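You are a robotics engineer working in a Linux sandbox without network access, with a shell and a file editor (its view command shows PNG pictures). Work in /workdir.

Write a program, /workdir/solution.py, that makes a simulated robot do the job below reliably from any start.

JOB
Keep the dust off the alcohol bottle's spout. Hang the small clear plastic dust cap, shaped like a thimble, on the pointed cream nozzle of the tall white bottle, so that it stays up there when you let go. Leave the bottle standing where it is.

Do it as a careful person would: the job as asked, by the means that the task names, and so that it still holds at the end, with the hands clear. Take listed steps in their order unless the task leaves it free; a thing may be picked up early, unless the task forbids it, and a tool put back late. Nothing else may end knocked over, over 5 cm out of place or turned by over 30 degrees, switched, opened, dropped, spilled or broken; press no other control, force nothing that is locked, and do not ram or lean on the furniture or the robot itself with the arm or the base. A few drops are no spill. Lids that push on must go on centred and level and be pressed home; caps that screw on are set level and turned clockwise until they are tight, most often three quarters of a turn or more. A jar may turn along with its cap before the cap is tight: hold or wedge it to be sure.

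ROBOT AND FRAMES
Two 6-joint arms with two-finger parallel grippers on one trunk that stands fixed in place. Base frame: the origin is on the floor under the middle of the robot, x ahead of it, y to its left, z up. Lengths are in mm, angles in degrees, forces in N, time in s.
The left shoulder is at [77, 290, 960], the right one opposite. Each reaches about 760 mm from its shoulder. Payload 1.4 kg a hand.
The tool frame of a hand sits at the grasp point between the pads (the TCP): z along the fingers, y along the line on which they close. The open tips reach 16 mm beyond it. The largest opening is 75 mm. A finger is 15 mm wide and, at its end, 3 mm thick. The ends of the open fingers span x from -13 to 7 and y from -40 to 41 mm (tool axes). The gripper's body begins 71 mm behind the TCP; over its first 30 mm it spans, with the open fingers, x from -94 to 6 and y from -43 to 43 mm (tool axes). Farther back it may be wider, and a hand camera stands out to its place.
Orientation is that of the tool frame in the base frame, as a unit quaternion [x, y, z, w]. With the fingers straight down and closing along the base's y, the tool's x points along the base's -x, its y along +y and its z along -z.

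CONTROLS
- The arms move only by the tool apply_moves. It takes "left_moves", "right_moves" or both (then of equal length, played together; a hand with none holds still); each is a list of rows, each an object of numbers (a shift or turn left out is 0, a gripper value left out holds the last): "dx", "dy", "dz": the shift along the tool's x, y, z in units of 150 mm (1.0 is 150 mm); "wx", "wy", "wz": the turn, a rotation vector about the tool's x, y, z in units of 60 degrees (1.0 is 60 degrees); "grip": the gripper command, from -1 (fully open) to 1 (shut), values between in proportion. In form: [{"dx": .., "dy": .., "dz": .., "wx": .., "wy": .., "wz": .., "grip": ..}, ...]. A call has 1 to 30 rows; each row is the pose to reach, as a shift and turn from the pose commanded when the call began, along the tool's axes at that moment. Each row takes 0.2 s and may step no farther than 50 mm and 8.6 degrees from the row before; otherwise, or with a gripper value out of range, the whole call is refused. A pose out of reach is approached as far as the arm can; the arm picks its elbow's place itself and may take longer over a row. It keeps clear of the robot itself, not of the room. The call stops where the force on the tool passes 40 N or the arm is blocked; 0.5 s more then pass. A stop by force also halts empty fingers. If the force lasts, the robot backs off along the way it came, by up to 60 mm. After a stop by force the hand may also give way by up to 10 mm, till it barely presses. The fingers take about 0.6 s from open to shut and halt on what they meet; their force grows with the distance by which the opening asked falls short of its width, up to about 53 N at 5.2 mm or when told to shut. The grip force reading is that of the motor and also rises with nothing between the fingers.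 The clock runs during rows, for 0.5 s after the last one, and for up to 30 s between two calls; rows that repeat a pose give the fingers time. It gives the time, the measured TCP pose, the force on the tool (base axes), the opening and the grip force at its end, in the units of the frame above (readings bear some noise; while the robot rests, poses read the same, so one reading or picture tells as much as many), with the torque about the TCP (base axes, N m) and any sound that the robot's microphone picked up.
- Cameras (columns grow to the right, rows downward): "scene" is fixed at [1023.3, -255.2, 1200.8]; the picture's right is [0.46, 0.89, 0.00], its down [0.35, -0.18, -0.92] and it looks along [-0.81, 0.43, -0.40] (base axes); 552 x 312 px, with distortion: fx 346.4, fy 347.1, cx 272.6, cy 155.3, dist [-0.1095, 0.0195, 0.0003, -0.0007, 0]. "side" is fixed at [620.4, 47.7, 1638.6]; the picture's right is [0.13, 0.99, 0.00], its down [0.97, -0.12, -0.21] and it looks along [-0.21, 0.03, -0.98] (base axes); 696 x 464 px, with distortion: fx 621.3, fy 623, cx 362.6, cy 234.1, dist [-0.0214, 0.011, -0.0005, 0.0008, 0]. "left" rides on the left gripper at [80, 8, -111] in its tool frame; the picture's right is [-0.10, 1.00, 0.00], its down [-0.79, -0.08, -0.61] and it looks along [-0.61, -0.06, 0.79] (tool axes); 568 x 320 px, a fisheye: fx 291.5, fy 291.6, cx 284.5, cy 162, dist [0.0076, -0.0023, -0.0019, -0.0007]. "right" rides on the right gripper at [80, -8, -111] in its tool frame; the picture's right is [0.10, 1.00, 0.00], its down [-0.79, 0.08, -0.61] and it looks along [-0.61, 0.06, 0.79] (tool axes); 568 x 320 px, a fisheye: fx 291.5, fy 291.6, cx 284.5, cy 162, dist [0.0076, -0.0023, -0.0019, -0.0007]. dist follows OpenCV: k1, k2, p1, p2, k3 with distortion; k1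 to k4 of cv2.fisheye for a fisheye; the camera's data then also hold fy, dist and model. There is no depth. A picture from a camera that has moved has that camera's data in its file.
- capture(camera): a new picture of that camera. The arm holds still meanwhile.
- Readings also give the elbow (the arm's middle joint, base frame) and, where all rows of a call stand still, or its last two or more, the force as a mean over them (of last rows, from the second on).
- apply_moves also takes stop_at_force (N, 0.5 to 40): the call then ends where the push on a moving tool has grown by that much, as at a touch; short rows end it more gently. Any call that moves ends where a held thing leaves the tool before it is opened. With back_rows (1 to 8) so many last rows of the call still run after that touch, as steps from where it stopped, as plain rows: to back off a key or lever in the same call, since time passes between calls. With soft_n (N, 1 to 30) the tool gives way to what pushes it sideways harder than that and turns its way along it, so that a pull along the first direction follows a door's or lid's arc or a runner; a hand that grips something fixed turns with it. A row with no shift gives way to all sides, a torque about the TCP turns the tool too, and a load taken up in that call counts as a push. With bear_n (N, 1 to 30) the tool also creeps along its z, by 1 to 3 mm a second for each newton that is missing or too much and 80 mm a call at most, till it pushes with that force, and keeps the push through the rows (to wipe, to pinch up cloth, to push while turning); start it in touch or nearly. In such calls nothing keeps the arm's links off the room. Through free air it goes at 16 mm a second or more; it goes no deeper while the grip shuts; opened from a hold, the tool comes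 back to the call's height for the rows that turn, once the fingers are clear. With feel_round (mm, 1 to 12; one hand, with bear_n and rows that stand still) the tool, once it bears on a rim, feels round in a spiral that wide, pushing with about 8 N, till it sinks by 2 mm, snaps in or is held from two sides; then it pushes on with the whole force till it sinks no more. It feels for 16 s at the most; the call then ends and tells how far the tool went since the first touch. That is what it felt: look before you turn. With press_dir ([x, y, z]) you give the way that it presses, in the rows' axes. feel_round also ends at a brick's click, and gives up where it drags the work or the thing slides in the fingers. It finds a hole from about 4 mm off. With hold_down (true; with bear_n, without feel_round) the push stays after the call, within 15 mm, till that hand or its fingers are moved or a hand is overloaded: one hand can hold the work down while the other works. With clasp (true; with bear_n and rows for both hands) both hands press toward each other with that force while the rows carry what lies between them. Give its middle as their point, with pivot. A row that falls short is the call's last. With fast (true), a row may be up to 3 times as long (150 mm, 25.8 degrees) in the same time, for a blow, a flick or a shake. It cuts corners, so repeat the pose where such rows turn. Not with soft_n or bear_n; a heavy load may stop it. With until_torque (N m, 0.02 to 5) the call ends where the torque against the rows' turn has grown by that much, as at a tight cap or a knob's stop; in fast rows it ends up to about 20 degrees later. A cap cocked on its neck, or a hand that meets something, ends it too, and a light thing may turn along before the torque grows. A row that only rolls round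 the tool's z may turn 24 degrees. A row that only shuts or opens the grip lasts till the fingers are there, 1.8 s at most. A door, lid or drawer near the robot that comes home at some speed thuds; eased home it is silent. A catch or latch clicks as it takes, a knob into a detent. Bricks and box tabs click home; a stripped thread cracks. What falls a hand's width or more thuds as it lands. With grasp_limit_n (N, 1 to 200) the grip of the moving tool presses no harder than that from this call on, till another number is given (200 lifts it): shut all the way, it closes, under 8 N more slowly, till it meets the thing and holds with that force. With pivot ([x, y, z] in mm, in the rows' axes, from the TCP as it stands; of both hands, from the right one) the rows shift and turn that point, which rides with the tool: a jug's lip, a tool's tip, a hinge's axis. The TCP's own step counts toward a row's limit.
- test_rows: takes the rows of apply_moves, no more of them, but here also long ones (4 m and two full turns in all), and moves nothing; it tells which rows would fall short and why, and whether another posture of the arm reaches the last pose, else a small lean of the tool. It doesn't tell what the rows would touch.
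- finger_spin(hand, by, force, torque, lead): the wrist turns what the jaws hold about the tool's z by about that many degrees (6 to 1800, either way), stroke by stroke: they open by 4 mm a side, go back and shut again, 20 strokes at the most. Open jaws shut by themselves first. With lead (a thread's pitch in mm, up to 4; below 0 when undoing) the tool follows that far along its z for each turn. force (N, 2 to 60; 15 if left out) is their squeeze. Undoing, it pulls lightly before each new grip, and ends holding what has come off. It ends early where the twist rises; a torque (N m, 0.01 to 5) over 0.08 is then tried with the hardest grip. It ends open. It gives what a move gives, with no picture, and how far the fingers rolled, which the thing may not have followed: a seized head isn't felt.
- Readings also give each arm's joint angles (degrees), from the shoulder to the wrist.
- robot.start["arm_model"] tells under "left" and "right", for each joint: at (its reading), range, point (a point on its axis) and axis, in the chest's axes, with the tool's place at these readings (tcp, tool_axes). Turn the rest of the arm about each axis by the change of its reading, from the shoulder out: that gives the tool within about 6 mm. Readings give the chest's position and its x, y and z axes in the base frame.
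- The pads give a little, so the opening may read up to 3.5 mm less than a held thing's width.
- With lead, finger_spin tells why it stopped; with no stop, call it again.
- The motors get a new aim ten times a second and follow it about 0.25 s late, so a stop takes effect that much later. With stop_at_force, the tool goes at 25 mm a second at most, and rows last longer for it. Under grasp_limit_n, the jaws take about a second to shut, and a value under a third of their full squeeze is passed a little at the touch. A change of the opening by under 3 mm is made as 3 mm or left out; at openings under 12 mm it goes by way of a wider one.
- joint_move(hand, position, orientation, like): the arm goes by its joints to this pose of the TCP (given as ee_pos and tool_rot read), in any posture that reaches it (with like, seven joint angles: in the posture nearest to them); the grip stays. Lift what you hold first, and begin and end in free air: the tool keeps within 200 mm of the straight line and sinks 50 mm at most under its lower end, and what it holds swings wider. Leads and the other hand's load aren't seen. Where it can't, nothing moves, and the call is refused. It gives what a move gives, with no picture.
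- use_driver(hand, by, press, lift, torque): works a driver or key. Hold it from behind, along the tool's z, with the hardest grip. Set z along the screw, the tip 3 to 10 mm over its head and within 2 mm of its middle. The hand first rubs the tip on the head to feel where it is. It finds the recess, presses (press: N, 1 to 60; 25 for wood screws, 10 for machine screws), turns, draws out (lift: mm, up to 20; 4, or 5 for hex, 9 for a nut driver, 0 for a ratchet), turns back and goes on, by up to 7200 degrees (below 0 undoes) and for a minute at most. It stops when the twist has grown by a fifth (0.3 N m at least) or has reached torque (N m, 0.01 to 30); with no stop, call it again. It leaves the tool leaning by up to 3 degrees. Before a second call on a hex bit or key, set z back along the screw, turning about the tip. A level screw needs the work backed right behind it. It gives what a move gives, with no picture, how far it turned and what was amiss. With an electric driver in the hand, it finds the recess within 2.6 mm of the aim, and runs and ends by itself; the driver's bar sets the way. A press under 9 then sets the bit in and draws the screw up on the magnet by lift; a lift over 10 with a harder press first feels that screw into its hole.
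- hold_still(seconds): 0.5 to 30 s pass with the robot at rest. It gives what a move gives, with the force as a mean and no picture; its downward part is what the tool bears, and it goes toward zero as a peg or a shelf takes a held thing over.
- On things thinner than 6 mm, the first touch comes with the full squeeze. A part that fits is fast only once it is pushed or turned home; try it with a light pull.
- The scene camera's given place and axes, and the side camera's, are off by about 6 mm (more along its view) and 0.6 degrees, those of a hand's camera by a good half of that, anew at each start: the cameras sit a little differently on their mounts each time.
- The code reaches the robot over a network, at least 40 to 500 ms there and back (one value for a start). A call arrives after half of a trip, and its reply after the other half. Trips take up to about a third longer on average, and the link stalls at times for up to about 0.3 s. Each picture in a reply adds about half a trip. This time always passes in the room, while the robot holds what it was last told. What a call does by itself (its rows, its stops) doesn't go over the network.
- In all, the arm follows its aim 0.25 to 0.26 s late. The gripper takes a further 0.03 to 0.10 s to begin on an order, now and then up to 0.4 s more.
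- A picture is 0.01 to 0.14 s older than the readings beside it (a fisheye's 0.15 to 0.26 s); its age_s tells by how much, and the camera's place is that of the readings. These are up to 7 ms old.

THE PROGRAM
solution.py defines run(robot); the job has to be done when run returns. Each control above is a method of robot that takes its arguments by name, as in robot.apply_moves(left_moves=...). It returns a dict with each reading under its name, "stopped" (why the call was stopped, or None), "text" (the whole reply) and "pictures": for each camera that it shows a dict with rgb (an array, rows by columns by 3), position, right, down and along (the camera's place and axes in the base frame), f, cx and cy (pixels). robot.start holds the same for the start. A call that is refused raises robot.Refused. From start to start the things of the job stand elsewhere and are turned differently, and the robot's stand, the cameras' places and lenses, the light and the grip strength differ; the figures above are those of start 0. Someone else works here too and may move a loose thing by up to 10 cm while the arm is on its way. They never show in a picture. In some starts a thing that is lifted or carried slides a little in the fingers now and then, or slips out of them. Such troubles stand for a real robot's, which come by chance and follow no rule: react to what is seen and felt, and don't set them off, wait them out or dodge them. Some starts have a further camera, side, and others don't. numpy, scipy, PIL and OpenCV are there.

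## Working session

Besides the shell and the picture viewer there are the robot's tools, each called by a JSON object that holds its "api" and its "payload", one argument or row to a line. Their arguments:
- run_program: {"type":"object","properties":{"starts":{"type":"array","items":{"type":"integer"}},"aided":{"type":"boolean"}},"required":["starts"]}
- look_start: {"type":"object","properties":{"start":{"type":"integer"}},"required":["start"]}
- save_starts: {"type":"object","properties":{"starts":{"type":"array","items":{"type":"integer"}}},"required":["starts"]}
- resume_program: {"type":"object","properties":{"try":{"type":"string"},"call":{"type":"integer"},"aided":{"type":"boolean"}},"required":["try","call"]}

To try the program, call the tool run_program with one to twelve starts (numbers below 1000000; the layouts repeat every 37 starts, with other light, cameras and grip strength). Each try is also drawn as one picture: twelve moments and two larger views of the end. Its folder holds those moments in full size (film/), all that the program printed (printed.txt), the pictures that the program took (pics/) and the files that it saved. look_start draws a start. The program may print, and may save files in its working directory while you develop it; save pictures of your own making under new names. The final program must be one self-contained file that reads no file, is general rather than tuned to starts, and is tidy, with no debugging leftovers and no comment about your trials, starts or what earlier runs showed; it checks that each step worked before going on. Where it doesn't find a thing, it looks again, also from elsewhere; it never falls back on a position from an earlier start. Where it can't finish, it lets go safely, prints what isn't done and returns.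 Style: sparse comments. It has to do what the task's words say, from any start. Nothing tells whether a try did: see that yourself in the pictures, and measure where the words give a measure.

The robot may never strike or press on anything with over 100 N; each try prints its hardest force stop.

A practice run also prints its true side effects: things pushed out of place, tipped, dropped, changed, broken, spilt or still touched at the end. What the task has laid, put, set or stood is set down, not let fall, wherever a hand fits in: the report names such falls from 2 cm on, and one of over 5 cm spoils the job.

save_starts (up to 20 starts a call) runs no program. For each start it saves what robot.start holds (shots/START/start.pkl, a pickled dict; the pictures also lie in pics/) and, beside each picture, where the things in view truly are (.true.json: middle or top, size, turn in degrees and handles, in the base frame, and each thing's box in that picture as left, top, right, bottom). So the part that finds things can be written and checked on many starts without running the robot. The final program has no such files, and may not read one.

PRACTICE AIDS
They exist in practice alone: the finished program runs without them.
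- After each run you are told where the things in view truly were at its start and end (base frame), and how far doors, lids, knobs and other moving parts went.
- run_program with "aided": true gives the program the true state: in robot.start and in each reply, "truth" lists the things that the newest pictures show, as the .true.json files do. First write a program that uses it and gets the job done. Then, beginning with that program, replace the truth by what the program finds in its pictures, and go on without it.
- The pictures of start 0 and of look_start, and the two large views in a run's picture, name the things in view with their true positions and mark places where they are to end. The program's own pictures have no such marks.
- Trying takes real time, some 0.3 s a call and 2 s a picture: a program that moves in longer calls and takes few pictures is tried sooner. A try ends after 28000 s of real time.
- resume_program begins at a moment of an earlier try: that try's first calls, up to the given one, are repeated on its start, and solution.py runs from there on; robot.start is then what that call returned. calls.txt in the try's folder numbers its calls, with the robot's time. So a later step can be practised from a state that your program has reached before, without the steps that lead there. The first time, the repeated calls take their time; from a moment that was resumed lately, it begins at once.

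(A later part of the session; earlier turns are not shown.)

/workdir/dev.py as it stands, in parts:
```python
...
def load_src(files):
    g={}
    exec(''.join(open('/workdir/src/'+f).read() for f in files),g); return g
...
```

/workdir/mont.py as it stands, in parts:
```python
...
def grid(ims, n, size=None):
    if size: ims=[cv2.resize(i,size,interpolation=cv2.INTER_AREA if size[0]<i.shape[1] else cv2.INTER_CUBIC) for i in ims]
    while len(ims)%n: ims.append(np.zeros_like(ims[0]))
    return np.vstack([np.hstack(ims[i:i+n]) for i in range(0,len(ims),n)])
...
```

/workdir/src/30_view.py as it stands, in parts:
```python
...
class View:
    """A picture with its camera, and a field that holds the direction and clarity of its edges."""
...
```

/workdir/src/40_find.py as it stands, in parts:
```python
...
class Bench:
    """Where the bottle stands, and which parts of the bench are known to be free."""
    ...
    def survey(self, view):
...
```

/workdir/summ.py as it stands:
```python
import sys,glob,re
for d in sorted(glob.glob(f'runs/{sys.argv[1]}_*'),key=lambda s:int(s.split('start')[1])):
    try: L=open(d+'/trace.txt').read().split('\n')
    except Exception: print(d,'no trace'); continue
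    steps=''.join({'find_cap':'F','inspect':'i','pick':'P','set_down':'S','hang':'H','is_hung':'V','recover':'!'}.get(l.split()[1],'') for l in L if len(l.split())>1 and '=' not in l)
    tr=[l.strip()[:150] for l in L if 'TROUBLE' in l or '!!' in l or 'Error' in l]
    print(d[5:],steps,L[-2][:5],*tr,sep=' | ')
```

{"api": "run_program", "payload": {
  "starts": [349563,168176,424002,692554,60631,85954,871168,571913,108702,393452,621097,70816],
  "aided": true
}}

```text
start 349563: the program ran to its end; ended at 131 s after 66 calls; force stops 0; side effects: none; picture: runs/029_start349563/film.png
truly, at the start (base frame, mm): clear dust cap middle [587.0, -70.0, 761.0], turned -90.0 degrees; alcohol bottle cap middle [618.0, 106.0, 868.0], turned 94.0 degrees; stencil case middle [512.0, 200.0, 754.0], turned -90.0 degrees; grey screwdriver middle [529.0, 293.0, 761.0], turned 125.0 degrees; flux syringe cap middle [529.0, 260.0, 762.0], turned 118.0 degrees; plastic pry pick middle [545.0, 200.0, 753.0], turned -90.0 degrees; earpiece speaker middle [554.0, 248.0, 754.0], turned -89.0 degrees; flux syringe middle [562.0, 278.0, 762.0], turned 118.0 degrees; alcohol bottle middle [618.0, 106.0, 806.0], turned 94.0 degrees; toothbrush middle [525.0, 367.0, 758.0], turned 129.0 degrees; phone battery middle [617.0, 220.0, 760.0], turned -91.0 degrees; opened phone middle [629.0, 218.0, 757.0], turned -91.0 degrees; flex cable middle [633.0, 289.0, 755.0], turned -90.0 degrees; steel spatula middle [608.0, 357.0, 755.0], turned 128.0 degrees
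truly, at the end (base frame, mm): clear dust cap middle [618.0, 106.0, 879.0], turned -148.0 degrees; alcohol bottle cap middle [618.0, 106.0, 868.0], turned 94.0 degrees; toothbrush middle [525.0, 367.0, 758.0], turned 129.0 degrees; grey screwdriver middle [529.0, 293.0, 761.0], turned 125.0 degrees; soldering iron middle [471.0, 555.0, 764.0], turned 180.0 degrees; flux syringe cap middle [529.0, 260.0, 762.0], turned 118.0 degrees; used wick piece middle [551.0, 336.0, 753.0], turned -90.0 degrees; zoom knob middle [522.0, 677.0, 997.0], turned to 0.0 degrees (shut 0.0, open 270.0); phone main board middle [545.0, 512.0, 773.0], turned -64.0 degrees; stencil case middle [512.0, 200.0, 754.0], turned -90.0 degrees; flux syringe middle [562.0, 278.0, 762.0], turned 118.0 degrees; earpiece speaker middle [554.0, 248.0, 754.0], turned -89.0 degrees; board holder middle [560.0, 523.0, 769.0], turned -64.0 degrees; soldering iron cord middle [491.0, 445.0, 687.0]; crumpled tissue middle [600.0, 390.0, 760.0]; plastic pry pick middle [545.0, 200.0, 753.0], turned -90.0 degrees
truly, parts that move: ring light thumbscrew turns from 0 (shut) to 360 (open) degrees: -0 at the start, -0 to -0 on the way, -0 at the end; zoom knob turns from 0 (shut) to 270 (open) degrees: 0 at the start, 0 to 0 on the way, 0 at the end; plate temperature dial turns from 0 (shut) to 270 (open) degrees: 0 at the start, 0 to 0 on the way, 0 at the end; preheating plate switch turns from 0 (shut) to 44 (open) degrees: -0 at the start, -0 to -0 on the way, -0 at the end; tweezers arm turns from 0 (shut) to 3 (open) degrees: -0 at the start, -0 to -0 on the way, -0 at the end
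The cap hangs on the nozzle.

start 168176: the program ran to its end; ended at 134 s after 65 calls; force stops 0; side effects: none; picture: runs/029_start168176/film.png
truly, at the start (base frame, mm): clear dust cap middle [537.0, -70.0, 761.0], turned -90.0 degrees; alcohol bottle cap middle [478.0, 74.0, 868.0], turned -106.0 degrees; alcohol bottle middle [478.0, 74.0, 806.0], turned -106.0 degrees; stencil case middle [462.0, 200.0, 754.0], turned -90.0 degrees; plastic pry pick middle [495.0, 200.0, 753.0], turned -90.0 degrees; grey screwdriver middle [478.0, 293.0, 761.0], turned 125.0 degrees; flux syringe cap middle [479.0, 260.0, 762.0], turned 118.0 degrees; earpiece speaker middle [504.0, 248.0, 754.0], turned -89.0 degrees; flux syringe middle [512.0, 278.0, 762.0], turned 118.0 degrees; phone battery middle [567.0, 220.0, 760.0], turned -91.0 degrees; used wick piece middle [501.0, 336.0, 753.0], turned -90.0 degrees; toothbrush middle [475.0, 367.0, 758.0], turned 129.0 degrees; opened phone middle [579.0, 218.0, 757.0], turned -91.0 degrees
truly, at the end (base frame, mm): clear dust cap middle [478.0, 74.0, 879.0], turned -139.0 degrees; alcohol bottle cap middle [478.0, 74.0, 868.0], turned -106.0 degrees; toothbrush middle [475.0, 367.0, 758.0], turned 129.0 degrees; grey screwdriver middle [478.0, 293.0, 761.0], turned 125.0 degrees; flux syringe cap middle [479.0, 260.0, 762.0], turned 118.0 degrees; soldering iron middle [421.0, 555.0, 764.0], turned 180.0 degrees; used wick piece middle [501.0, 336.0, 753.0], turned -90.0 degrees; flux syringe middle [512.0, 278.0, 762.0], turned 118.0 degrees; zoom knob middle [472.0, 677.0, 997.0], turned to 0.0 degrees (shut 0.0, open 270.0); phone main board middle [495.0, 512.0, 773.0], turned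 -64.0 degrees; stencil case middle [462.0, 200.0, 754.0], turned -90.0 degrees; earpiece speaker middle [504.0, 248.0, 754.0], turned -89.0 degrees; board holder middle [510.0, 523.0, 769.0], turned -64.0 degrees; crumpled tissue middle [550.0, 390.0, 760.0]; steel spatula middle [558.0, 357.0, 755.0], turned 128.0 degrees; plastic pry pick middle [495.0, 200.0, 753.0], turned -90.0 degrees
truly, parts that move: zoom knob turns from 0 (shut) to 270 (open) degrees: 0 at the start, 0 to 0 on the way, 0 at the end; holder jaw slides from -3 (shut) to 8 (open) mm: -0.1 at the start, -0.1 to -0.1 on the way, -0.1 at the end; plate temperature dial turns from 0 (shut) to 270 (open) degrees: 0 at the start, 0 to 0 on the way, 0 at the end; preheating plate switch turns from 0 (shut) to 44 (open) degrees: -0 at the start, -0 to -0 on the way, -0 at the end
Setback: the bottle has been moved.
The cap hangs on the nozzle.

start 424002: the program ran to its end; ended at 137 s after 63 calls; force stops 0; side effects: none; picture: runs/029_start424002/film.png
truly, at the start (base frame, mm): clear dust cap middle [587.0, -120.0, 761.0], turned -90.0 degrees; alcohol bottle cap middle [656.0, 68.0, 868.0], turned 132.0 degrees; stencil case middle [512.0, 150.0, 754.0], turned -90.0 degrees; grey screwdriver middle [528.0, 243.0, 761.0], turned 125.0 degrees; flux syringe cap middle [529.0, 210.0, 762.0], turned 118.0 degrees; plastic pry pick middle [545.0, 150.0, 753.0], turned -90.0 degrees; earpiece speaker middle [554.0, 198.0, 754.0], turned -89.0 degrees; flux syringe middle [562.0, 228.0, 762.0], turned 118.0 degrees; toothbrush middle [525.0, 317.0, 758.0], turned 129.0 degrees; used wick piece middle [551.0, 286.0, 753.0], turned -90.0 degrees; phone battery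 middle [617.0, 170.0, 760.0], turned -91.0 degrees; opened phone middle [629.0, 168.0, 757.0], turned -91.0 degrees; alcohol bottle middle [656.0, 68.0, 806.0], turned 132.0 degrees; steel spatula middle [608.0, 307.0, 755.0], turned 128.0 degrees; flex cable middle [633.0, 239.0, 755.0], turned -90.0 degrees; charging board middle [627.0, 264.0, 754.0], turned -90.0 degrees
truly, at the end (base frame, mm): clear dust cap middle [656.0, 67.0, 879.0], turned -160.0 degrees; alcohol bottle cap middle [656.0, 68.0, 868.0], turned 132.0 degrees; soldering iron middle [471.0, 505.0, 764.0], turned 180.0 degrees; toothbrush middle [525.0, 317.0, 758.0], turned 129.0 degrees; grey screwdriver middle [528.0, 243.0, 761.0], turned 125.0 degrees; phone main board middle [545.0, 462.0, 773.0], turned -64.0 degrees; used wick piece middle [551.0, 286.0, 753.0], turned -90.0 degrees; flux syringe cap middle [529.0, 210.0, 762.0], turned 118.0 degrees; board holder middle [560.0, 473.0, 769.0], turned -64.0 degrees; copper wick middle middle [540.0, 520.0, 764.0], turned to 0.2 degrees (shut -60.0, open 60.0); copper wick end middle [550.0, 506.0, 765.0], turned to 0.0 degrees (shut -60.0, open 60.0); holder jaw middle [571.0, 479.0, 771.0], slid to -0.1 (shut -3.0, open 8.0); soldering iron cord middle [491.0, 395.0, 687.0]; flux syringe middle [562.0, 228.0, 762.0], turned 118.0 degrees; crumpled tissue middle [600.0, 340.0, 760.0]; stencil case middle [512.0, 150.0, 754.0], turned -90.0 degrees
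truly, parts that move: ring light thumbscrew turns from 0 (shut) to 360 (open) degrees: -0 at the start, -0 to -0 on the way, -0 at the end; zoom knob turns from 0 (shut) to 270 (open) degrees: 0 at the start, 0 to 0 on the way, 0 at the end; microscope head slides from -20 (shut) to 20 (open) mm: -0 at the start, -0 to -0 on the way, -0 at the end; copper wick middle turns from -60 (shut) to 60 (open) degrees: 0.2 at the start, 0.2 to 0.2 on the way, 0.2 at the end; copper wick end turns from -60 (shut) to 60 (open) degrees: 0 at the start, 0 to 0 on the way, 0 at the end; holder jaw slides from -3 (shut) to 8 (open) mm: -0.1 at the start, -0.1 to -0.1 on the way, -0.1 at the end; plate temperature dial turns from 0 (shut) to 270 (open) degrees: 0 at the start, 0 to 0 on the way, 0 at the end; preheating plate switch turns from 0 (shut) to 44 (open) degrees: -0 at the start, -0 to -0 on the way, -0 at the end
The cap hangs on the nozzle.

start 692554: the program ran to its end; ended at 148 s after 62 calls; force stops 0; side effects: none; picture: runs/029_start692554/film.png
truly, at the start (base frame, mm): clear dust cap middle [537.0, -70.0, 761.0], turned -90.0 degrees; alcohol bottle cap middle [561.0, 116.0, 868.0], turned -15.0 degrees; stencil case middle [462.0, 200.0, 754.0], turned -90.0 degrees; plastic pry pick middle [495.0, 200.0, 753.0], turned -90.0 degrees; grey screwdriver middle [479.0, 293.0, 761.0], turned 125.0 degrees; flux syringe cap middle [479.0, 260.0, 762.0], turned 118.0 degrees; alcohol bottle middle [561.0, 116.0, 806.0], turned -15.0 degrees; earpiece speaker middle [504.0, 248.0, 754.0], turned -89.0 degrees; flux syringe middle [512.0, 278.0, 762.0], turned 118.0 degrees; phone battery middle [567.0, 220.0, 760.0], turned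 -91.0 degrees; used wick piece middle [501.0, 336.0, 753.0], turned -90.0 degrees; opened phone middle [579.0, 218.0, 757.0], turned -91.0 degrees; toothbrush middle [475.0, 367.0, 758.0], turned 129.0 degrees; flex cable middle [583.0, 289.0, 755.0], turned -90.0 degrees; charging board middle [577.0, 314.0, 754.0], turned -90.0 degrees; steel spatula middle [558.0, 357.0, 755.0], turned 128.0 degrees
truly, at the end (base frame, mm): clear dust cap middle [561.0, 115.0, 879.0], turned -157.0 degrees; alcohol bottle cap middle [561.0, 116.0, 868.0], turned -15.0 degrees; toothbrush middle [475.0, 367.0, 758.0], turned 129.0 degrees; grey screwdriver middle [479.0, 293.0, 761.0], turned 125.0 degrees; flux syringe cap middle [479.0, 260.0, 762.0], turned 118.0 degrees; used wick piece middle [501.0, 336.0, 753.0], turned -90.0 degrees; soldering iron middle [421.0, 555.0, 764.0], turned 180.0 degrees; flux syringe middle [512.0, 278.0, 762.0], turned 118.0 degrees; phone main board middle [495.0, 512.0, 773.0], turned -64.0 degrees; stencil case middle [462.0, 200.0, 754.0], turned -90.0 degrees; earpiece speaker middle [504.0, 248.0, 754.0], turned -89.0 degrees; crumpled tissue middle [550.0, 390.0, 760.0]; board holder middle [510.0, 523.0, 769.0], turned -64.0 degrees; steel spatula middle [558.0, 357.0, 755.0], turned 128.0 degrees; plastic pry pick middle [495.0, 200.0, 753.0], turned -90.0 degrees; holder jaw middle [522.0, 529.0, 771.0], slid to -0.1 (shut -3.0, open 8.0)
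truly, parts that move: holder jaw slides from -3 (shut) to 8 (open) mm: -0.1 at the start, -0.1 to -0.1 on the way, -0.1 at the end; plate temperature dial turns from 0 (shut) to 270 (open) degrees: 0 at the start, 0 to 0 on the way, 0 at the end; preheating plate switch turns from 0 (shut) to 44 (open) degrees: -0 at the start, -0 to -0 on the way, -0 at the end; tweezers arm turns from 0 (shut) to 3 (open) degrees: -0 at the start, -0 to -0 on the way, -0 at the end
The cap hangs on the nozzle.

start 60631: the program ran to its end; ended at 131 s after 60 calls; force stops 0; side effects: none; picture: runs/029_start60631/film.png
truly, at the start (base frame, mm): clear dust cap middle [537.0, -70.0, 761.0], turned -90.0 degrees; alcohol bottle cap middle [561.0, 116.0, 868.0], turned -15.0 degrees; stencil case middle [462.0, 200.0, 754.0], turned -90.0 degrees; plastic pry pick middle [495.0, 200.0, 753.0], turned -90.0 degrees; grey screwdriver middle [479.0, 293.0, 761.0], turned 125.0 degrees; flux syringe cap middle [479.0, 260.0, 762.0], turned 118.0 degrees; alcohol bottle middle [561.0, 116.0, 806.0], turned -15.0 degrees; earpiece speaker middle [504.0, 248.0, 754.0], turned -89.0 degrees; flux syringe middle [512.0, 278.0, 762.0], turned 118.0 degrees; phone battery middle [567.0, 220.0, 760.0], turned -91.0 degrees; used wick piece middle [501.0, 336.0, 753.0], turned -90.0 degrees; opened phone middle [579.0, 218.0, 757.0], turned -91.0 degrees; toothbrush middle [475.0, 367.0, 758.0], turned 129.0 degrees
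truly, at the end (base frame, mm): clear dust cap middle [561.0, 116.0, 879.0], turned -154.0 degrees; alcohol bottle cap middle [561.0, 116.0, 868.0], turned -14.0 degrees; toothbrush middle [475.0, 367.0, 758.0], turned 129.0 degrees; grey screwdriver middle [479.0, 293.0, 761.0], turned 125.0 degrees; flux syringe cap middle [479.0, 260.0, 762.0], turned 118.0 degrees; used wick piece middle [501.0, 336.0, 753.0], turned -90.0 degrees; soldering iron middle [421.0, 555.0, 764.0], turned 180.0 degrees; flux syringe middle [512.0, 278.0, 762.0], turned 118.0 degrees; phone main board middle [495.0, 512.0, 773.0], turned -64.0 degrees; stencil case middle [462.0, 200.0, 754.0], turned -90.0 degrees; earpiece speaker middle [504.0, 248.0, 754.0], turned -89.0 degrees; crumpled tissue middle [550.0, 390.0, 760.0]; board holder middle [510.0, 523.0, 769.0], turned -64.0 degrees; steel spatula middle [558.0, 357.0, 755.0], turned 128.0 degrees; plastic pry pick middle [495.0, 200.0, 753.0], turned -90.0 degrees; holder jaw middle [522.0, 529.0, 771.0], slid to -0.1 (shut -3.0, open 8.0)
truly, parts that move: holder jaw slides from -3 (shut) to 8 (open) mm: -0.1 at the start, -0.1 to -0.1 on the way, -0.1 at the end; plate temperature dial turns from 0 (shut) to 270 (open) degrees: 0 at the start, 0 to 0 on the way, 0 at the end; preheating plate switch turns from 0 (shut) to 44 (open) degrees: -0 at the start, -0 to -0 on the way, -0 at the end; tweezers arm turns from 0 (shut) to 3 (open) degrees: -0 at the start, -0 to -0 on the way, -0 at the end
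The cap hangs on the nozzle.

start 85954: the program ran to its end; ended at 155 s after 65 calls; force stops 0; side effects: none; picture: runs/029_start85954/film.png
truly, at the start (base frame, mm): clear dust cap middle [587.0, -120.0, 761.0], turned -90.0 degrees; alcohol bottle cap middle [516.0, 37.0, 868.0], turned -50.0 degrees; alcohol bottle middle [516.0, 37.0, 806.0], turned -50.0 degrees; stencil case middle [512.0, 150.0, 754.0], turned -90.0 degrees; grey screwdriver middle [529.0, 243.0, 761.0], turned 125.0 degrees; flux syringe cap middle [529.0, 210.0, 762.0], turned 118.0 degrees; plastic pry pick middle [545.0, 150.0, 753.0], turned -90.0 degrees; earpiece speaker middle [554.0, 198.0, 754.0], turned -89.0 degrees; flux syringe middle [562.0, 228.0, 762.0], turned 118.0 degrees; toothbrush middle [525.0, 317.0, 758.0], turned 129.0 degrees; phone battery middle [617.0, 170.0, 760.0], turned -91.0 degrees
truly, at the end (base frame, mm): clear dust cap middle [517.0, 37.0, 879.0], turned -166.0 degrees; alcohol bottle cap middle [516.0, 37.0, 868.0], turned -50.0 degrees; soldering iron middle [471.0, 505.0, 764.0], turned 180.0 degrees; zoom knob middle [522.0, 627.0, 997.0], turned to 0.0 degrees (shut 0.0, open 270.0); ring light thumbscrew middle [539.0, 607.0, 971.0], turned to -0.0 degrees (shut 0.0, open 360.0); toothbrush middle [525.0, 317.0, 758.0], turned 129.0 degrees; grey screwdriver middle [529.0, 243.0, 761.0], turned 125.0 degrees; phone main board middle [545.0, 462.0, 773.0], turned -64.0 degrees; used wick piece middle [551.0, 286.0, 753.0], turned -90.0 degrees; board holder middle [560.0, 473.0, 769.0], turned -64.0 degrees; flux syringe cap middle [529.0, 210.0, 762.0], turned 118.0 degrees; microscope head middle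 [562.0, 650.0, 1048.0], slid to -0.0 (shut -20.0, open 20.0); solder wick spool middle [511.0, 555.0, 764.0], turned -90.0 degrees; holder jaw middle [572.0, 479.0, 771.0], slid to -0.1 (shut -3.0, open 8.0); soldering iron cord middle [491.0, 395.0, 687.0]; flux syringe middle [562.0, 228.0, 762.0], turned 118.0 degrees
truly, parts that move: ring light thumbscrew turns from 0 (shut) to 360 (open) degrees: -0 at the start, -0 to -0 on the way, -0 at the end; zoom knob turns from 0 (shut) to 270 (open) degrees: 0 at the start, 0 to 0 on the way, 0 at the end; microscope head slides from -20 (shut) to 20 (open) mm: -0 at the start, -0 to -0 on the way, -0 at the end; plate temperature dial turns from 0 (shut) to 270 (open) degrees: 0 at the start, 0 to 0 on the way, 0 at the end; preheating plate switch turns from 0 (shut) to 44 (open) degrees: -0 at the start, -0 to -0 on the way, -0 at the end; tweezers arm turns from 0 (shut) to 3 (open) degrees: -0 at the start, -0 to -0 on the way, -0 at the end; holder jaw slides from -3 (shut) to 8 (open) mm: -0.1 at the start, -0.1 to -0.1 on the way, -0.1 at the end
The cap hangs on the nozzle.

start 871168: the program ran to its end; ended at 137 s after 63 calls; force stops 0; side effects: none; picture: runs/029_start871168/film.png
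truly, at the start (base frame, mm): clear dust cap middle [587.0, -120.0, 761.0], turned -90.0 degrees; alcohol bottle cap middle [516.0, 37.0, 868.0], turned -50.0 degrees; alcohol bottle middle [516.0, 37.0, 806.0], turned -50.0 degrees; stencil case middle [512.0, 150.0, 754.0], turned -90.0 degrees; grey screwdriver middle [529.0, 243.0, 761.0], turned 125.0 degrees; flux syringe cap middle [529.0, 210.0, 762.0], turned 118.0 degrees; plastic pry pick middle [545.0, 150.0, 753.0], turned -90.0 degrees; earpiece speaker middle [554.0, 198.0, 754.0], turned -89.0 degrees; flux syringe middle [562.0, 228.0, 762.0], turned 118.0 degrees; toothbrush middle [525.0, 317.0, 758.0], turned 129.0 degrees; used wick piece middle [551.0, 286.0, 753.0], turned -90.0 degrees; phone battery middle [617.0, 170.0, 760.0], turned -91.0 degrees; opened phone middle [629.0, 168.0, 757.0], turned -91.0 degrees; steel spatula middle [608.0, 307.0, 755.0], turned 128.0 degrees; flex cable middle [633.0, 239.0, 755.0], turned -90.0 degrees; charging board middle [627.0, 264.0, 754.0], turned -90.0 degrees
truly, at the end (base frame, mm): clear dust cap middle [516.0, 37.0, 879.0], turned -165.0 degrees; alcohol bottle cap middle [516.0, 37.0, 868.0], turned -50.0 degrees; soldering iron middle [471.0, 505.0, 764.0], turned 180.0 degrees; zoom knob middle [522.0, 627.0, 997.0], turned to 0.0 degrees (shut 0.0, open 270.0); ring light thumbscrew middle [539.0, 607.0, 971.0], turned to -0.0 degrees (shut 0.0, open 360.0); toothbrush middle [525.0, 317.0, 758.0], turned 129.0 degrees; grey screwdriver middle [529.0, 243.0, 761.0], turned 125.0 degrees; phone main board middle [545.0, 462.0, 773.0], turned -64.0 degrees; used wick piece middle [551.0, 286.0, 753.0], turned -90.0 degrees; board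 holder middle [560.0, 473.0, 769.0], turned -64.0 degrees; flux syringe cap middle [529.0, 210.0, 762.0], turned 118.0 degrees; microscope head middle [562.0, 650.0, 1048.0], slid to -0.0 (shut -20.0, open 20.0); solder wick spool middle [511.0, 555.0, 764.0], turned -90.0 degrees; holder jaw middle [572.0, 479.0, 771.0], slid to -0.1 (shut -3.0, open 8.0); soldering iron cord middle [491.0, 395.0, 687.0]; flux syringe middle [562.0, 228.0, 762.0], turned 118.0 degrees
truly, parts that move: ring light thumbscrew turns from 0 (shut) to 360 (open) degrees: -0 at the start, -0 to -0 on the way, -0 at the end; zoom knob turns from 0 (shut) to 270 (open) degrees: 0 at the start, 0 to 0 on the way, 0 at the end; microscope head slides from -20 (shut) to 20 (open) mm: -0 at the start, -0 to -0 on the way, -0 at the end; holder jaw slides from -3 (shut) to 8 (open) mm: -0.1 at the start, -0.1 to -0.1 on the way, -0.1 at the end; plate temperature dial turns from 0 (shut) to 270 (open) degrees: 0 at the start, 0 to 0 on the way, 0 at the end; preheating plate switch turns from 0 (shut) to 44 (open) degrees: -0 at the start, -0 to -0 on the way, -0 at the end
The cap hangs on the nozzle.

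start 571913: the program ran to its end; ended at 120 s after 57 calls; force stops 0; side effects: none; picture: runs/029_start571913/film.png
truly, at the start (base frame, mm): clear dust cap middle [587.0, -70.0, 761.0], turned -90.0 degrees; alcohol bottle cap middle [523.0, 31.0, 868.0], turned 96.0 degrees; alcohol bottle middle [523.0, 31.0, 806.0], turned 96.0 degrees; stencil case middle [512.0, 200.0, 754.0], turned -90.0 degrees; grey screwdriver middle [528.0, 293.0, 761.0], turned 125.0 degrees; flux syringe cap middle [529.0, 260.0, 762.0], turned 118.0 degrees; plastic pry pick middle [545.0, 200.0, 753.0], turned -90.0 degrees; earpiece speaker middle [554.0, 248.0, 754.0], turned -89.0 degrees; flux syringe middle [562.0, 278.0, 762.0], turned 118.0 degrees; phone battery middle [617.0, 220.0, 760.0], turned -91.0 degrees; used wick piece middle [551.0, 336.0, 753.0], turned -90.0 degrees; toothbrush middle [525.0, 367.0, 758.0], turned 129.0 degrees; opened phone middle [629.0, 218.0, 757.0], turned -91.0 degrees; flex cable middle [633.0, 289.0, 755.0], turned -90.0 degrees; charging board middle [627.0, 314.0, 754.0], turned -90.0 degrees; steel spatula middle [608.0, 357.0, 755.0], turned 128.0 degrees
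truly, at the end (base frame, mm): clear dust cap middle [523.0, 31.0, 879.0], turned -143.0 degrees; alcohol bottle cap middle [523.0, 31.0, 868.0], turned 96.0 degrees; grey screwdriver middle [528.0, 293.0, 761.0], turned 125.0 degrees; toothbrush middle [525.0, 367.0, 758.0], turned 129.0 degrees; soldering iron middle [471.0, 555.0, 764.0], turned 180.0 degrees; flux syringe cap middle [529.0, 260.0, 762.0], turned 118.0 degrees; used wick piece middle [551.0, 336.0, 753.0], turned -90.0 degrees; stencil case middle [512.0, 200.0, 754.0], turned -90.0 degrees; flux syringe middle [562.0, 278.0, 762.0], turned 118.0 degrees; ring light thumbscrew middle [538.0, 657.0, 971.0], turned to -0.0 degrees (shut 0.0, open 360.0); phone main board middle [545.0, 512.0, 773.0], turned -64.0 degrees; zoom knob middle [522.0, 677.0, 997.0], turned to 0.0 degrees (shut 0.0, open 270.0); earpiece speaker middle [554.0, 248.0, 754.0], turned -89.0 degrees; soldering iron cord middle [491.0, 445.0, 687.0]; board holder middle [560.0, 523.0, 769.0], turned -64.0 degrees; plastic pry pick middle [545.0, 200.0, 753.0], turned -90.0 degrees
truly, parts that move: ring light thumbscrew turns from 0 (shut) to 360 (open) degrees: -0 at the start, -0 to -0 on the way, -0 at the end; zoom knob turns from 0 (shut) to 270 (open) degrees: 0 at the start, 0 to 0 on the way, 0 at the end; plate temperature dial turns from 0 (shut) to 270 (open) degrees: 0 at the start, 0 to 0 on the way, 0 at the end; preheating plate switch turns from 0 (shut) to 44 (open) degrees: -0 at the start, -0 to -0 on the way, -0 at the end; tweezers arm turns from 0 (shut) to 3 (open) degrees: -0 at the start, -0 to -0 on the way, -0 at the end
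The cap hangs on the nozzle.

start 108702: the program ran to its end; ended at 139 s after 63 calls; force stops 0; side effects: none; picture: runs/029_start108702/film.png
truly, at the start (base frame, mm): clear dust cap middle [587.0, -70.0, 761.0], turned -90.0 degrees; alcohol bottle cap middle [650.0, 124.0, 868.0], turned -64.0 degrees; stencil case middle [512.0, 200.0, 754.0], turned -90.0 degrees; grey screwdriver middle [528.0, 293.0, 761.0], turned 125.0 degrees; flux syringe cap middle [529.0, 260.0, 762.0], turned 118.0 degrees; plastic pry pick middle [545.0, 200.0, 753.0], turned -90.0 degrees; earpiece speaker middle [554.0, 248.0, 754.0], turned -89.0 degrees; flux syringe middle [562.0, 278.0, 762.0], turned 118.0 degrees; alcohol bottle middle [650.0, 124.0, 806.0], turned -64.0 degrees; used wick piece middle [551.0, 336.0, 753.0], turned -90.0 degrees; phone battery middle [617.0, 220.0, 760.0], turned -91.0 degrees; toothbrush middle [525.0, 367.0, 758.0], turned 129.0 degrees; opened phone middle [629.0, 218.0, 757.0], turned -91.0 degrees; flex cable middle [633.0, 289.0, 755.0], turned -90.0 degrees; charging board middle [627.0, 314.0, 754.0], turned -90.0 degrees; steel spatula middle [608.0, 357.0, 755.0], turned 128.0 degrees
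truly, at the end (base frame, mm): clear dust cap middle [650.0, 124.0, 879.0], turned -171.0 degrees; alcohol bottle cap middle [650.0, 124.0, 868.0], turned -64.0 degrees; grey screwdriver middle [528.0, 293.0, 761.0], turned 125.0 degrees; toothbrush middle [525.0, 367.0, 758.0], turned 129.0 degrees; soldering iron middle [471.0, 555.0, 764.0], turned 180.0 degrees; flux syringe cap middle [529.0, 260.0, 762.0], turned 118.0 degrees; used wick piece middle [551.0, 336.0, 753.0], turned -90.0 degrees; stencil case middle [512.0, 200.0, 754.0], turned -90.0 degrees; flux syringe middle [562.0, 278.0, 762.0], turned 118.0 degrees; phone main board middle [545.0, 512.0, 773.0], turned -64.0 degrees; earpiece speaker middle [554.0, 248.0, 754.0], turned -89.0 degrees; board holder middle [560.0, 523.0, 769.0], turned -64.0 degrees; soldering iron cord middle [491.0, 445.0, 687.0]; plastic pry pick middle [545.0, 200.0, 753.0], turned -90.0 degrees; crumpled tissue middle [600.0, 390.0, 760.0]; steel spatula middle [608.0, 357.0, 755.0], turned 128.0 degrees
truly, parts that move: ring light thumbscrew turns from 0 (shut) to 360 (open) degrees: -0 at the start, -0 to -0 on the way, -0 at the end; plate temperature dial turns from 0 (shut) to 270 (open) degrees: 0 at the start, 0 to 0 on the way, 0 at the end; preheating plate switch turns from 0 (shut) to 44 (open) degrees: -0 at the start, -0 to -0 on the way, -0 at the end; tweezers arm turns from 0 (shut) to 3 (open) degrees: -0 at the start, -0 to -0 on the way, -0 at the end; holder jaw slides from -3 (shut) to 8 (open) mm: -0.1 at the start, -0.1 to -0.1 on the way, -0.1 at the end
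The cap hangs on the nozzle.

start 393452: the program ran to its end; ended at 137 s after 63 calls; force stops 0; side effects: none; picture: runs/029_start393452/film.png
truly, at the start (base frame, mm): clear dust cap middle [537.0, -70.0, 761.0], turned -90.0 degrees; alcohol bottle cap middle [583.0, 97.0, 868.0], turned 59.0 degrees; stencil case middle [462.0, 200.0, 754.0], turned -90.0 degrees; grey screwdriver middle [478.0, 293.0, 761.0], turned 125.0 degrees; flux syringe cap middle [479.0, 260.0, 762.0], turned 118.0 degrees; plastic pry pick middle [495.0, 200.0, 753.0], turned -90.0 degrees; earpiece speaker middle [504.0, 248.0, 754.0], turned -89.0 degrees; flux syringe middle [512.0, 278.0, 762.0], turned 118.0 degrees; alcohol bottle middle [583.0, 97.0, 806.0], turned 59.0 degrees; used wick piece middle [501.0, 336.0, 753.0], turned -90.0 degrees; toothbrush middle [475.0, 367.0, 758.0], turned 129.0 degrees; phone battery middle [567.0, 220.0, 760.0], turned -91.0 degrees; opened phone middle [579.0, 218.0, 757.0], turned -91.0 degrees; flex cable middle [583.0, 289.0, 755.0], turned -90.0 degrees; charging board middle [577.0, 314.0, 754.0], turned -90.0 degrees; steel spatula middle [558.0, 357.0, 755.0], turned 128.0 degrees
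truly, at the end (base frame, mm): clear dust cap middle [582.0, 97.0, 879.0], turned -145.0 degrees; alcohol bottle cap middle [583.0, 97.0, 868.0], turned 59.0 degrees; toothbrush middle [475.0, 367.0, 758.0], turned 129.0 degrees; grey screwdriver middle [478.0, 293.0, 761.0], turned 125.0 degrees; flux syringe cap middle [479.0, 260.0, 762.0], turned 118.0 degrees; used wick piece middle [501.0, 336.0, 753.0], turned -90.0 degrees; soldering iron middle [421.0, 555.0, 764.0], turned 180.0 degrees; flux syringe middle [512.0, 278.0, 762.0], turned 118.0 degrees; stencil case middle [462.0, 200.0, 754.0], turned -90.0 degrees; phone main board middle [495.0, 512.0, 773.0], turned -64.0 degrees; earpiece speaker middle [504.0, 248.0, 754.0], turned -89.0 degrees; zoom knob middle [472.0, 677.0, 997.0], turned to 0.0 degrees (shut 0.0, open 270.0); crumpled tissue middle [550.0, 390.0, 760.0]; board holder middle [510.0, 523.0, 769.0], turned -64.0 degrees; steel spatula middle [558.0, 357.0, 755.0], turned 128.0 degrees; plastic pry pick middle [495.0, 200.0, 753.0], turned -90.0 degrees
truly, parts that move: ring light thumbscrew turns from 0 (shut) to 360 (open) degrees: -0 at the start, -0 to -0 on the way, -0 at the end; zoom knob turns from 0 (shut) to 270 (open) degrees: 0 at the start, 0 to 0 on the way, 0 at the end; plate temperature dial turns from 0 (shut) to 270 (open) degrees: 0 at the start, 0 to 0 on the way, 0 at the end; preheating plate switch turns from 0 (shut) to 44 (open) degrees: -0 at the start, -0 to -0 on the way, -0 at the end; tweezers arm turns from 0 (shut) to 3 (open) degrees: -0 at the start, -0 to -0 on the way, -0 at the end
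The cap hangs on the nozzle.

start 621097: the program ran to its end; ended at 188 s after 86 calls; force stops 0; side effects: none; picture: runs/029_start621097/film.png
truly, at the start (base frame, mm): clear dust cap middle [537.0, -120.0, 761.0], turned -90.0 degrees; alcohol bottle cap middle [570.0, 0.0, 868.0], turned 137.0 degrees; stencil case middle [462.0, 150.0, 754.0], turned -90.0 degrees; plastic pry pick middle [495.0, 150.0, 753.0], turned -90.0 degrees; grey screwdriver middle [479.0, 243.0, 761.0], turned 125.0 degrees; flux syringe cap middle [479.0, 210.0, 762.0], turned 118.0 degrees; earpiece speaker middle [504.0, 198.0, 754.0], turned -89.0 degrees; alcohol bottle middle [570.0, 0.0, 806.0], turned 137.0 degrees; flux syringe middle [512.0, 228.0, 762.0], turned 118.0 degrees; phone battery middle [567.0, 170.0, 760.0], turned -91.0 degrees; toothbrush middle [475.0, 317.0, 758.0], turned 129.0 degrees; opened phone middle [579.0, 168.0, 757.0], turned -91.0 degrees; steel dipping dish middle [655.0, -110.0, 764.0], turned -90.0 degrees; flex cable middle [583.0, 239.0, 755.0], turned -90.0 degrees
truly, at the end (base frame, mm): clear dust cap middle [569.0, 0.0, 879.0], turned 128.0 degrees; alcohol bottle cap middle [570.0, 0.0, 868.0], turned 137.0 degrees; ring light thumbscrew middle [489.0, 607.0, 971.0], turned to -0.0 degrees (shut 0.0, open 360.0); zoom knob middle [472.0, 627.0, 997.0], turned to 0.0 degrees (shut 0.0, open 270.0); soldering iron middle [421.0, 505.0, 764.0], turned 180.0 degrees; toothbrush middle [475.0, 317.0, 758.0], turned 129.0 degrees; phone main board middle [495.0, 462.0, 773.0], turned -64.0 degrees; grey screwdriver middle [479.0, 243.0, 761.0], turned 125.0 degrees; board holder middle [510.0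, 473.0, 769.0], turned -64.0 degrees; used wick piece middle [501.0, 286.0, 753.0], turned -90.0 degrees; microscope head middle [512.0, 650.0, 1048.0], slid to -0.0 (shut -20.0, open 20.0); holder jaw middle [522.0, 479.0, 771.0], slid to -0.1 (shut -3.0, open 8.0); flux syringe cap middle [479.0, 210.0, 762.0], turned 118.0 degrees; solder wick spool middle [461.0, 555.0, 764.0], turned -90.0 degrees; crumpled tissue middle [550.0, 340.0, 760.0]; flux syringe middle [512.0, 228.0, 762.0], turned 118.0 degrees
truly, parts that move: ring light thumbscrew turns from 0 (shut) to 360 (open) degrees: -0 at the start, -0 to -0 on the way, -0 at the end; zoom knob turns from 0 (shut) to 270 (open) degrees: 0 at the start, 0 to 0 on the way, 0 at the end; microscope head slides from -20 (shut) to 20 (open) mm: -0 at the start, -0 to -0 on the way, -0 at the end; holder jaw slides from -3 (shut) to 8 (open) mm: -0.1 at the start, -0.1 to -0.1 on the way, -0.1 at the end; plate temperature dial turns from 0 (shut) to 270 (open) degrees: 0 at the start, 0 to 0 on the way, 0 at the end; preheating plate switch turns from 0 (shut) to 44 (open) degrees: -0 at the start, -0 to -0 on the way, -0 at the end; tweezers arm turns from 0 (shut) to 3 (open) degrees: -0 at the start, -0 to -0 on the way, -0 at the end
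The cap hangs on the nozzle.

start 70816: the program ran to its end; ended at 132 s after 62 calls; force stops 0; side effects: none; picture: runs/029_start70816/film.png
truly, at the start (base frame, mm): clear dust cap middle [587.0, -70.0, 761.0], turned -90.0 degrees; alcohol bottle cap middle [551.0, 107.0, 868.0], turned -20.0 degrees; stencil case middle [512.0, 200.0, 754.0], turned -90.0 degrees; alcohol bottle middle [551.0, 107.0, 806.0], turned -20.0 degrees; grey screwdriver middle [528.0, 293.0, 761.0], turned 125.0 degrees; flux syringe cap middle [529.0, 260.0, 762.0], turned 118.0 degrees; plastic pry pick middle [545.0, 200.0, 753.0], turned -90.0 degrees; earpiece speaker middle [554.0, 248.0, 754.0], turned -89.0 degrees; flux syringe middle [562.0, 278.0, 762.0], turned 118.0 degrees; toothbrush middle [525.0, 367.0, 758.0], turned 129.0 degrees; used wick piece middle [551.0, 336.0, 753.0], turned -90.0 degrees; phone battery middle [617.0, 220.0, 760.0], turned -91.0 degrees; opened phone middle [629.0, 218.0, 757.0], turned -91.0 degrees; flex cable middle [633.0, 289.0, 755.0], turned -90.0 degrees; steel spatula middle [608.0, 357.0, 755.0], turned 128.0 degrees; charging board middle [627.0, 314.0, 754.0], turned -90.0 degrees
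truly, at the end (base frame, mm): clear dust cap middle [551.0, 107.0, 879.0], turned -167.0 degrees; alcohol bottle cap middle [551.0, 107.0, 868.0], turned -20.0 degrees; grey screwdriver middle [528.0, 293.0, 761.0], turned 125.0 degrees; toothbrush middle [525.0, 367.0, 758.0], turned 129.0 degrees; solder offcut middle [534.0, 404.0, 753.0], turned -90.0 degrees; soldering iron middle [471.0, 555.0, 764.0], turned 180.0 degrees; flux syringe cap middle [529.0, 260.0, 762.0], turned 118.0 degrees; used wick piece middle [551.0, 336.0, 753.0], turned -90.0 degrees; stencil case middle [512.0, 200.0, 754.0], turned -90.0 degrees; flux syringe middle [562.0, 278.0, 762.0], turned 118.0 degrees; phone main board middle [545.0, 512.0, 773.0], turned -64.0 degrees; zoom knob middle [522.0, 677.0, 997.0], turned to 0.0 degrees (shut 0.0, open 270.0); earpiece speaker middle [554.0, 248.0, 754.0], turned -89.0 degrees; soldering iron cord middle [491.0, 445.0, 687.0]; board holder middle [560.0, 523.0, 769.0], turned -64.0 degrees; plastic pry pick middle [545.0, 200.0, 753.0], turned -90.0 degrees
truly, parts that move: ring light thumbscrew turns from 0 (shut) to 360 (open) degrees: -0 at the start, -0 to -0 on the way, -0 at the end; zoom knob turns from 0 (shut) to 270 (open) degrees: 0 at the start, 0 to 0 on the way, 0 at the end; plate temperature dial turns from 0 (shut) to 270 (open) degrees: 0 at the start, 0 to 0 on the way, 0 at the end; preheating plate switch turns from 0 (shut) to 44 (open) degrees: -0 at the start, -0 to -0 on the way, -0 at the end
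The cap hangs on the nozzle.
```

```bash
cd /workdir && export OMP_NUM_THREADS=1 && python summ.py 029; grep -n "bottle_in\|TROUBLE\|inspect\|pick\|set_down\|hang" runs/029_start168176/trace.txt | cut -c1-150;  grep -v "scene\]\|side\]\|caps_in\|bottle_in" runs/029_start621097/trace.txt | cut -c1-150 | head -60
```

```text
029_start60631 | FiPSPHV |   125
029_start70816 | FiPSPHV |   126
029_start85954 | FiPSPHV |   147
029_start108702 | FiPSPHV |   133
029_start168176 | FiPSPH!HV |   127 | 90      TROUBLE the bottle has been moved
029_start349563 | FiPSPHV |   125
029_start393452 | FiPSPHV |   131
029_start424002 | FiPSPHV |   130
029_start571913 | FiPSPHV |   113
029_start621097 | FiPSPSPHV |   179
029_start692554 | FiPSPHV |   141
029_start871168 | FiPSPHV |   129
6:    0  bottle_in = [483.6  78.2 862. ]
12:    0    inspect 
14:   16      bottle_in = [475.4  75.3 862. ]
17:   16    inspect = True
19:   16  bottle_in = [483.1  77.9 862. ]
20:   16  pick 
22:   23    bottle_in = [483.6  78.2 862. ]
34:   41  set_down Plan(0.98 right [482.  -75.6 776.2] h-75 t-38)
36:   48    bottle_in = [483.3  78.1 862. ]
39:   61  bottle_in = [483.9  78.4 862. ]
40:   61  pick 
42:   68    bottle_in = [483.8  78.3 862. ]
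54:   86  hang 
57:   90      bottle_in = [445.8 105.5 862. ]
58:   90      TROUBLE the bottle has been moved
62:   95  hang 
64:   97      bottle_in = [483.4  78.  862. ]
87:  127      bottle_in = [446.9 104.  862. ]
    0  [0 right] [292.6, -155.0, 1010.8] 75.0 T cap ([537.0, -120.0, 761.0], 89, -90.0) bot [570.0, 0.0, 868.0]
    0  mount_error = [ 4.2  2.4 -8.9]
    0  [1 left] [265.7, 66.5, 1011.2] 75.0 T cap ([537.0, -120.0, 761.0], 89, -90.0) bot [570.0, 0.0, 868.0]
    0  mount_error = [ 0.1 -4.2 -0.8]
    0  find_cap 
    0    inspect 
   16      [6 right] [494.3, -136.1, 892.2] 48.0 T cap ([537.0, -120.0, 761.0], 89, -90.0) bot [570.0, 0.0, 868.0]
   16      cap_near = Pose([ 523.3 -129.5  765.8] [1.0, 0.05, -0.02] 1.54)
   16    inspect = True
   16  pick 
   24    [9 right] [495.8, -130.5, 827.9] 48.0 T cap ([537.0, -120.0, 761.0], 89, -90.0) bot [570.0, 0.0, 868.0]
   24    cap_near = Pose([ 526.2 -124.2  758.6] [1.0, 0.05, -0.04] 1.58)
   36      [10 right] [510.0, -125.1, 789.7] 48.0 T cap ([537.0, -120.0, 761.0], 89, -90.0) bot [570.0, 0.0, 868.0]
   36    track = Pose([ 529.7 -124.4  758.7] [1.0, 0.04, -0.01] 1.03) 0.07862196422175845
   40      [11 right] [522.2, -124.6, 767.7] 48.0 T cap ([537.0, -120.0, 761.0], 89, -90.0) bot [570.0, 0.0, 868.0]
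   40    track = Pose([ 531.4 -124.8  758.7] [1.0, 0.05, -0.04] 1.00) 0.015196728810224394
   45    grip 20.2 Pose([-4.6 -0.  12. ] [-0.89, 0.0, 0.45] 0.00)
   46    grip 20.2 Pose([-4.6 -0.  12. ] [-0.89, 0.0, 0.45] 0.00)
   46  [12 right] [503.8, -125.4, 817.1] 20.2 T cap ([519.0, -122.0, 810.0], 89, -90.0) bot [570.0, 0.0, 868.0]
   46  see_held = Pose([ 512.7 -125.   807.6] [1.0, 0.05, -0.04] 0.72)
   46  set_down Plan(0.81 right [ 496.2 -169.2  769.8] h98 t27)
   61    let_go at [ 501.  -168.4  772.3] aim [ 496.2 -169.2  757.8]
   67  pick 
   70    [16 right] [507.2, -205.4, 825.0] 48.2 T cap ([499.0, -152.0, 761.0], 88, 5.0) bot [570.0, 0.0, 868.0]
   70    cap_near = Pose([ 501.4 -157.   765.4] [-0.1, 0.99, 0.08] 1.51)
   79      [17 right] [503.4, -183.4, 794.0] 48.2 T cap ([499.0, -152.0, 761.0], 88, 5.0) bot [570.0, 0.0, 868.0]
   79    track = Pose([ 503.  -156.1  763.2] [-0.1, 0.99, 0.09] 0.98) 0.17669792486338504
   86      [18 right] [503.4, -165.7, 770.7] 48.2 T cap ([499.0, -152.0, 761.0], 88, 5.0) bot [570.0, 0.0, 868.0]
   86    track = Pose([ 503.7 -155.6  761.5] [-0.1, 0.99, 0.08] 0.80) -0.012478700576260736
   91    grip 20.3 Pose([ 0.7 -0.  13.6] [-0.7, -0.0, 0.71] 0.00)
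   92    grip 20.3 Pose([ 0.7 -0.  13.6] [-0.7, -0.0, 0.71] 0.00)
   92  [19 right] [505.2, -203.4, 814.5] 20.3 T cap ([499.0, -190.0, 804.0], 88, 5.0) bot [570.0, 0.0, 868.0]
   92  see_held = Pose([ 503.1 -193.4  805.9] [-0.1, 0.99, 0.09] 0.62)
   92  set_down Plan(0.39 right [ 495.3 -108.4  777.3] h-82 t-38)
  110    let_go at [ 499.9 -107.   783.9] aim [ 495.3 -108.4  765.3]
  115  pick 
  124    [23 right] [489.2, -141.4, 825.5] 48.2
  124    cap_near = Pose([ 500.  -106.7  765.3] [-0.01, 0.03, -1.0] 1.48)
  132      [24 right] [495.7, -127.3, 796.5] 48.2
  132    track = Pose([ 502.1 -106.8  763.8] [-0.01, 0.02, -1.0] 0.76) -0.015992583233083085
  137      [25 right] [499.4, -113.5, 774.1] 48.2
  137    track = Pose([ 503.8 -105.4  762.6] [-0.02, -0.01, -1.0] 0.78) 0.05657608658866084
  144      [26 right] [502.2, -111.2, 771.1] 48.2
  144    track = Pose([ 504.2 -104.3  762.3] [-0.02, 0.02, -1.0] 0.76) 0.0271058883825384
  149    grip 20.5 Pose([ 0.9 -0.  11.3] [0.69, 0.0, 0.73] 0.00)
  150    grip 20.3 Pose([ 0.9 -0.  11.3] [0.69, 0.0, 0.73] 0.00)
  150  [27 right] [493.5, -144.9, 819.5] 20.3 T cap ([492.0, -133.0, 814.0], 175, 174.0) bot [570.0, 0.0, 868.0]
  150  see_held = Pose([ 495.5 -138.   810.6] [-0.02, 0.01, -1.0] 0.73)
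  150  hang 
  154      [30 right] [479.4, -24.4, 945.9] 20.3 T cap ([483.0, -14.0, 945.0], 176, 130.0) bot [570.0, 0.0, 868.0]
  154    face_nozzle = view Pose([566.3  -7.  852.5] [0.07, 0.06, 1.0] 0.85)
  154    see_held = Pose([485.4 -20.8 936.9] [-0.01, -0.01, -1.0] 0.81)
  162    [31 right] [544.3, -19.5, 920.5] 20.3 T cap ([548.0, -9.0, 919.0], 177, 129.0) bot [570.0, 0.0, 868.0]
  162    see_held = Pose([550.5 -16.2 911.3] [0.0, 0.0, -1.0] 0.92)
  162    see_nozzle = Pose([568.8  -9.1 854.8] [0.08, 0.07, 0.99] 0.94) tint -0.024 flank 0.005
  166    [32 right] [563.8, -11.4, 914.6] 20.3 T cap ([567.0, 0.0, 913.0], 177, 130.0) bot [570.0, 0.0, 868.0]
  166    see_held = Pose([569.8  -7.7 905.5] [0.0, 0.0, -1.0] 0.90)
  166    see_nozzle = Pose([570.5  -9.7 856.2] [0.07, 0.06, 1.0] 0.91) tint -0.025 flank 0.006
  169    [33 right] [563.9, -11.2, 902.3] 20.3 T cap ([567.0, -1.0, 902.0], 178, 130.0) bot [570.0, 0.0, 868.0]
  169    see_held = Pose([570.1  -7.6 893.4] [0.02, 0.01, -1.0] 0.82)
```

```bash
cd /workdir && export OMP_NUM_THREADS=1 && head -24 runs/029_start621097/trace.txt | cut -c1-130; cat > t_why.py <<'EOF'
from dev import *
globals().update(load_src(['00_head.py','10_arm.py','20_hand.py','30_view.py','35_fit.py','40_find.py','50_plan.py']))
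from mont import grid
np.set_printoptions(precision=2,suppress=True,linewidth=200)
L=pickle.load(open('runs/029_start621097/log.pkl','rb'))
B=Bench(); B.bottle=np.array([570,0,862.]); ims=[]
for i in (4,5,6):
    B.survey(View(L[i]['pic']))
    ims.append(cv2.resize(L[i]['pic']['rgb'][:,:,::-1],(640,376)))
    ims.append(cv2.resize(np.uint8(np.dstack([B.mat*200,B.bare*200,(B.open_width==0)*255]))[::-1,::-1],None,fx=4,fy=4,interpolation=0))
cv2.imwrite('view/a.png',grid(ims,2))
EOF
python t_why.py
```

```text
    0  [0 right] [292.6, -155.0, 1010.8] 75.0 T cap ([537.0, -120.0, 761.0], 89, -90.0) bot [570.0, 0.0, 868.0]
    0  mount_error = [ 4.2  2.4 -8.9]
    0  [1 left] [265.7, 66.5, 1011.2] 75.0 T cap ([537.0, -120.0, 761.0], 89, -90.0) bot [570.0, 0.0, 868.0]
    0  mount_error = [ 0.1 -4.2 -0.8]
    0  [2 side]   T cap ([537.0, -120.0, 761.0], 89, -90.0) bot [570.0, 0.0, 868.0]
    0  [3 scene]   T cap ([537.0, -120.0, 761.0], 89, -90.0) bot [570.0, 0.0, 868.0]
    0  bottle_in = [562.3  -4.7 862. ]
    0  find_cap 
    0    [4 side]   T cap ([537.0, -120.0, 761.0], 89, -90.0) bot [570.0, 0.0, 868.0]
    0    caps_in = Pose([ 532.  -118.5  780.5] [0.99, 0.02, 0.15] 1.49) Pose([760.3 138.6 771.3] [-0.07, 0.99, 0.09] 0.81) Pose([7
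    0    [5 scene]   T cap ([537.0, -120.0, 761.0], 89, -90.0) bot [570.0, 0.0, 868.0]
    0    caps_in = Pose([ 547.  -124.7  770. ] [1.0, 0.01, 0.02] 1.30) Pose([477.8 140.8 766.2] [0.06, 0.99, 0.16] 0.81) Pose([767
    0    inspect 
   16      [6 right] [494.3, -136.1, 892.2] 48.0 T cap ([537.0, -120.0, 761.0], 89, -90.0) bot [570.0, 0.0, 868.0]
   16      bottle_in = [557.1  -7.4 862. ]
   16        caps_in = Pose([ 523.3 -129.5  765.8] [1.0, 0.05, -0.02] 1.54) Pose([ 626.1 -114.7  789.1] [0.22, -0.97, 0.01] 0.66) 
   16      cap_near = Pose([ 523.3 -129.5  765.8] [1.0, 0.05, -0.02] 1.54)
   16    inspect = True
   16  [7 side]   T cap ([537.0, -120.0, 761.0], 89, -90.0) bot [570.0, 0.0, 868.0]
   16  bottle_in = [574.1  -1.3 862. ]
   16  pick 
   24    [8 side]   T cap ([537.0, -120.0, 761.0], 89, -90.0) bot [570.0, 0.0, 868.0]
   24    bottle_in = [574.4  -1.3 862. ]
   24    [9 right] [495.8, -130.5, 827.9] 48.0 T cap ([537.0, -120.0, 761.0], 89, -90.0) bot [570.0, 0.0, 868.0]
```

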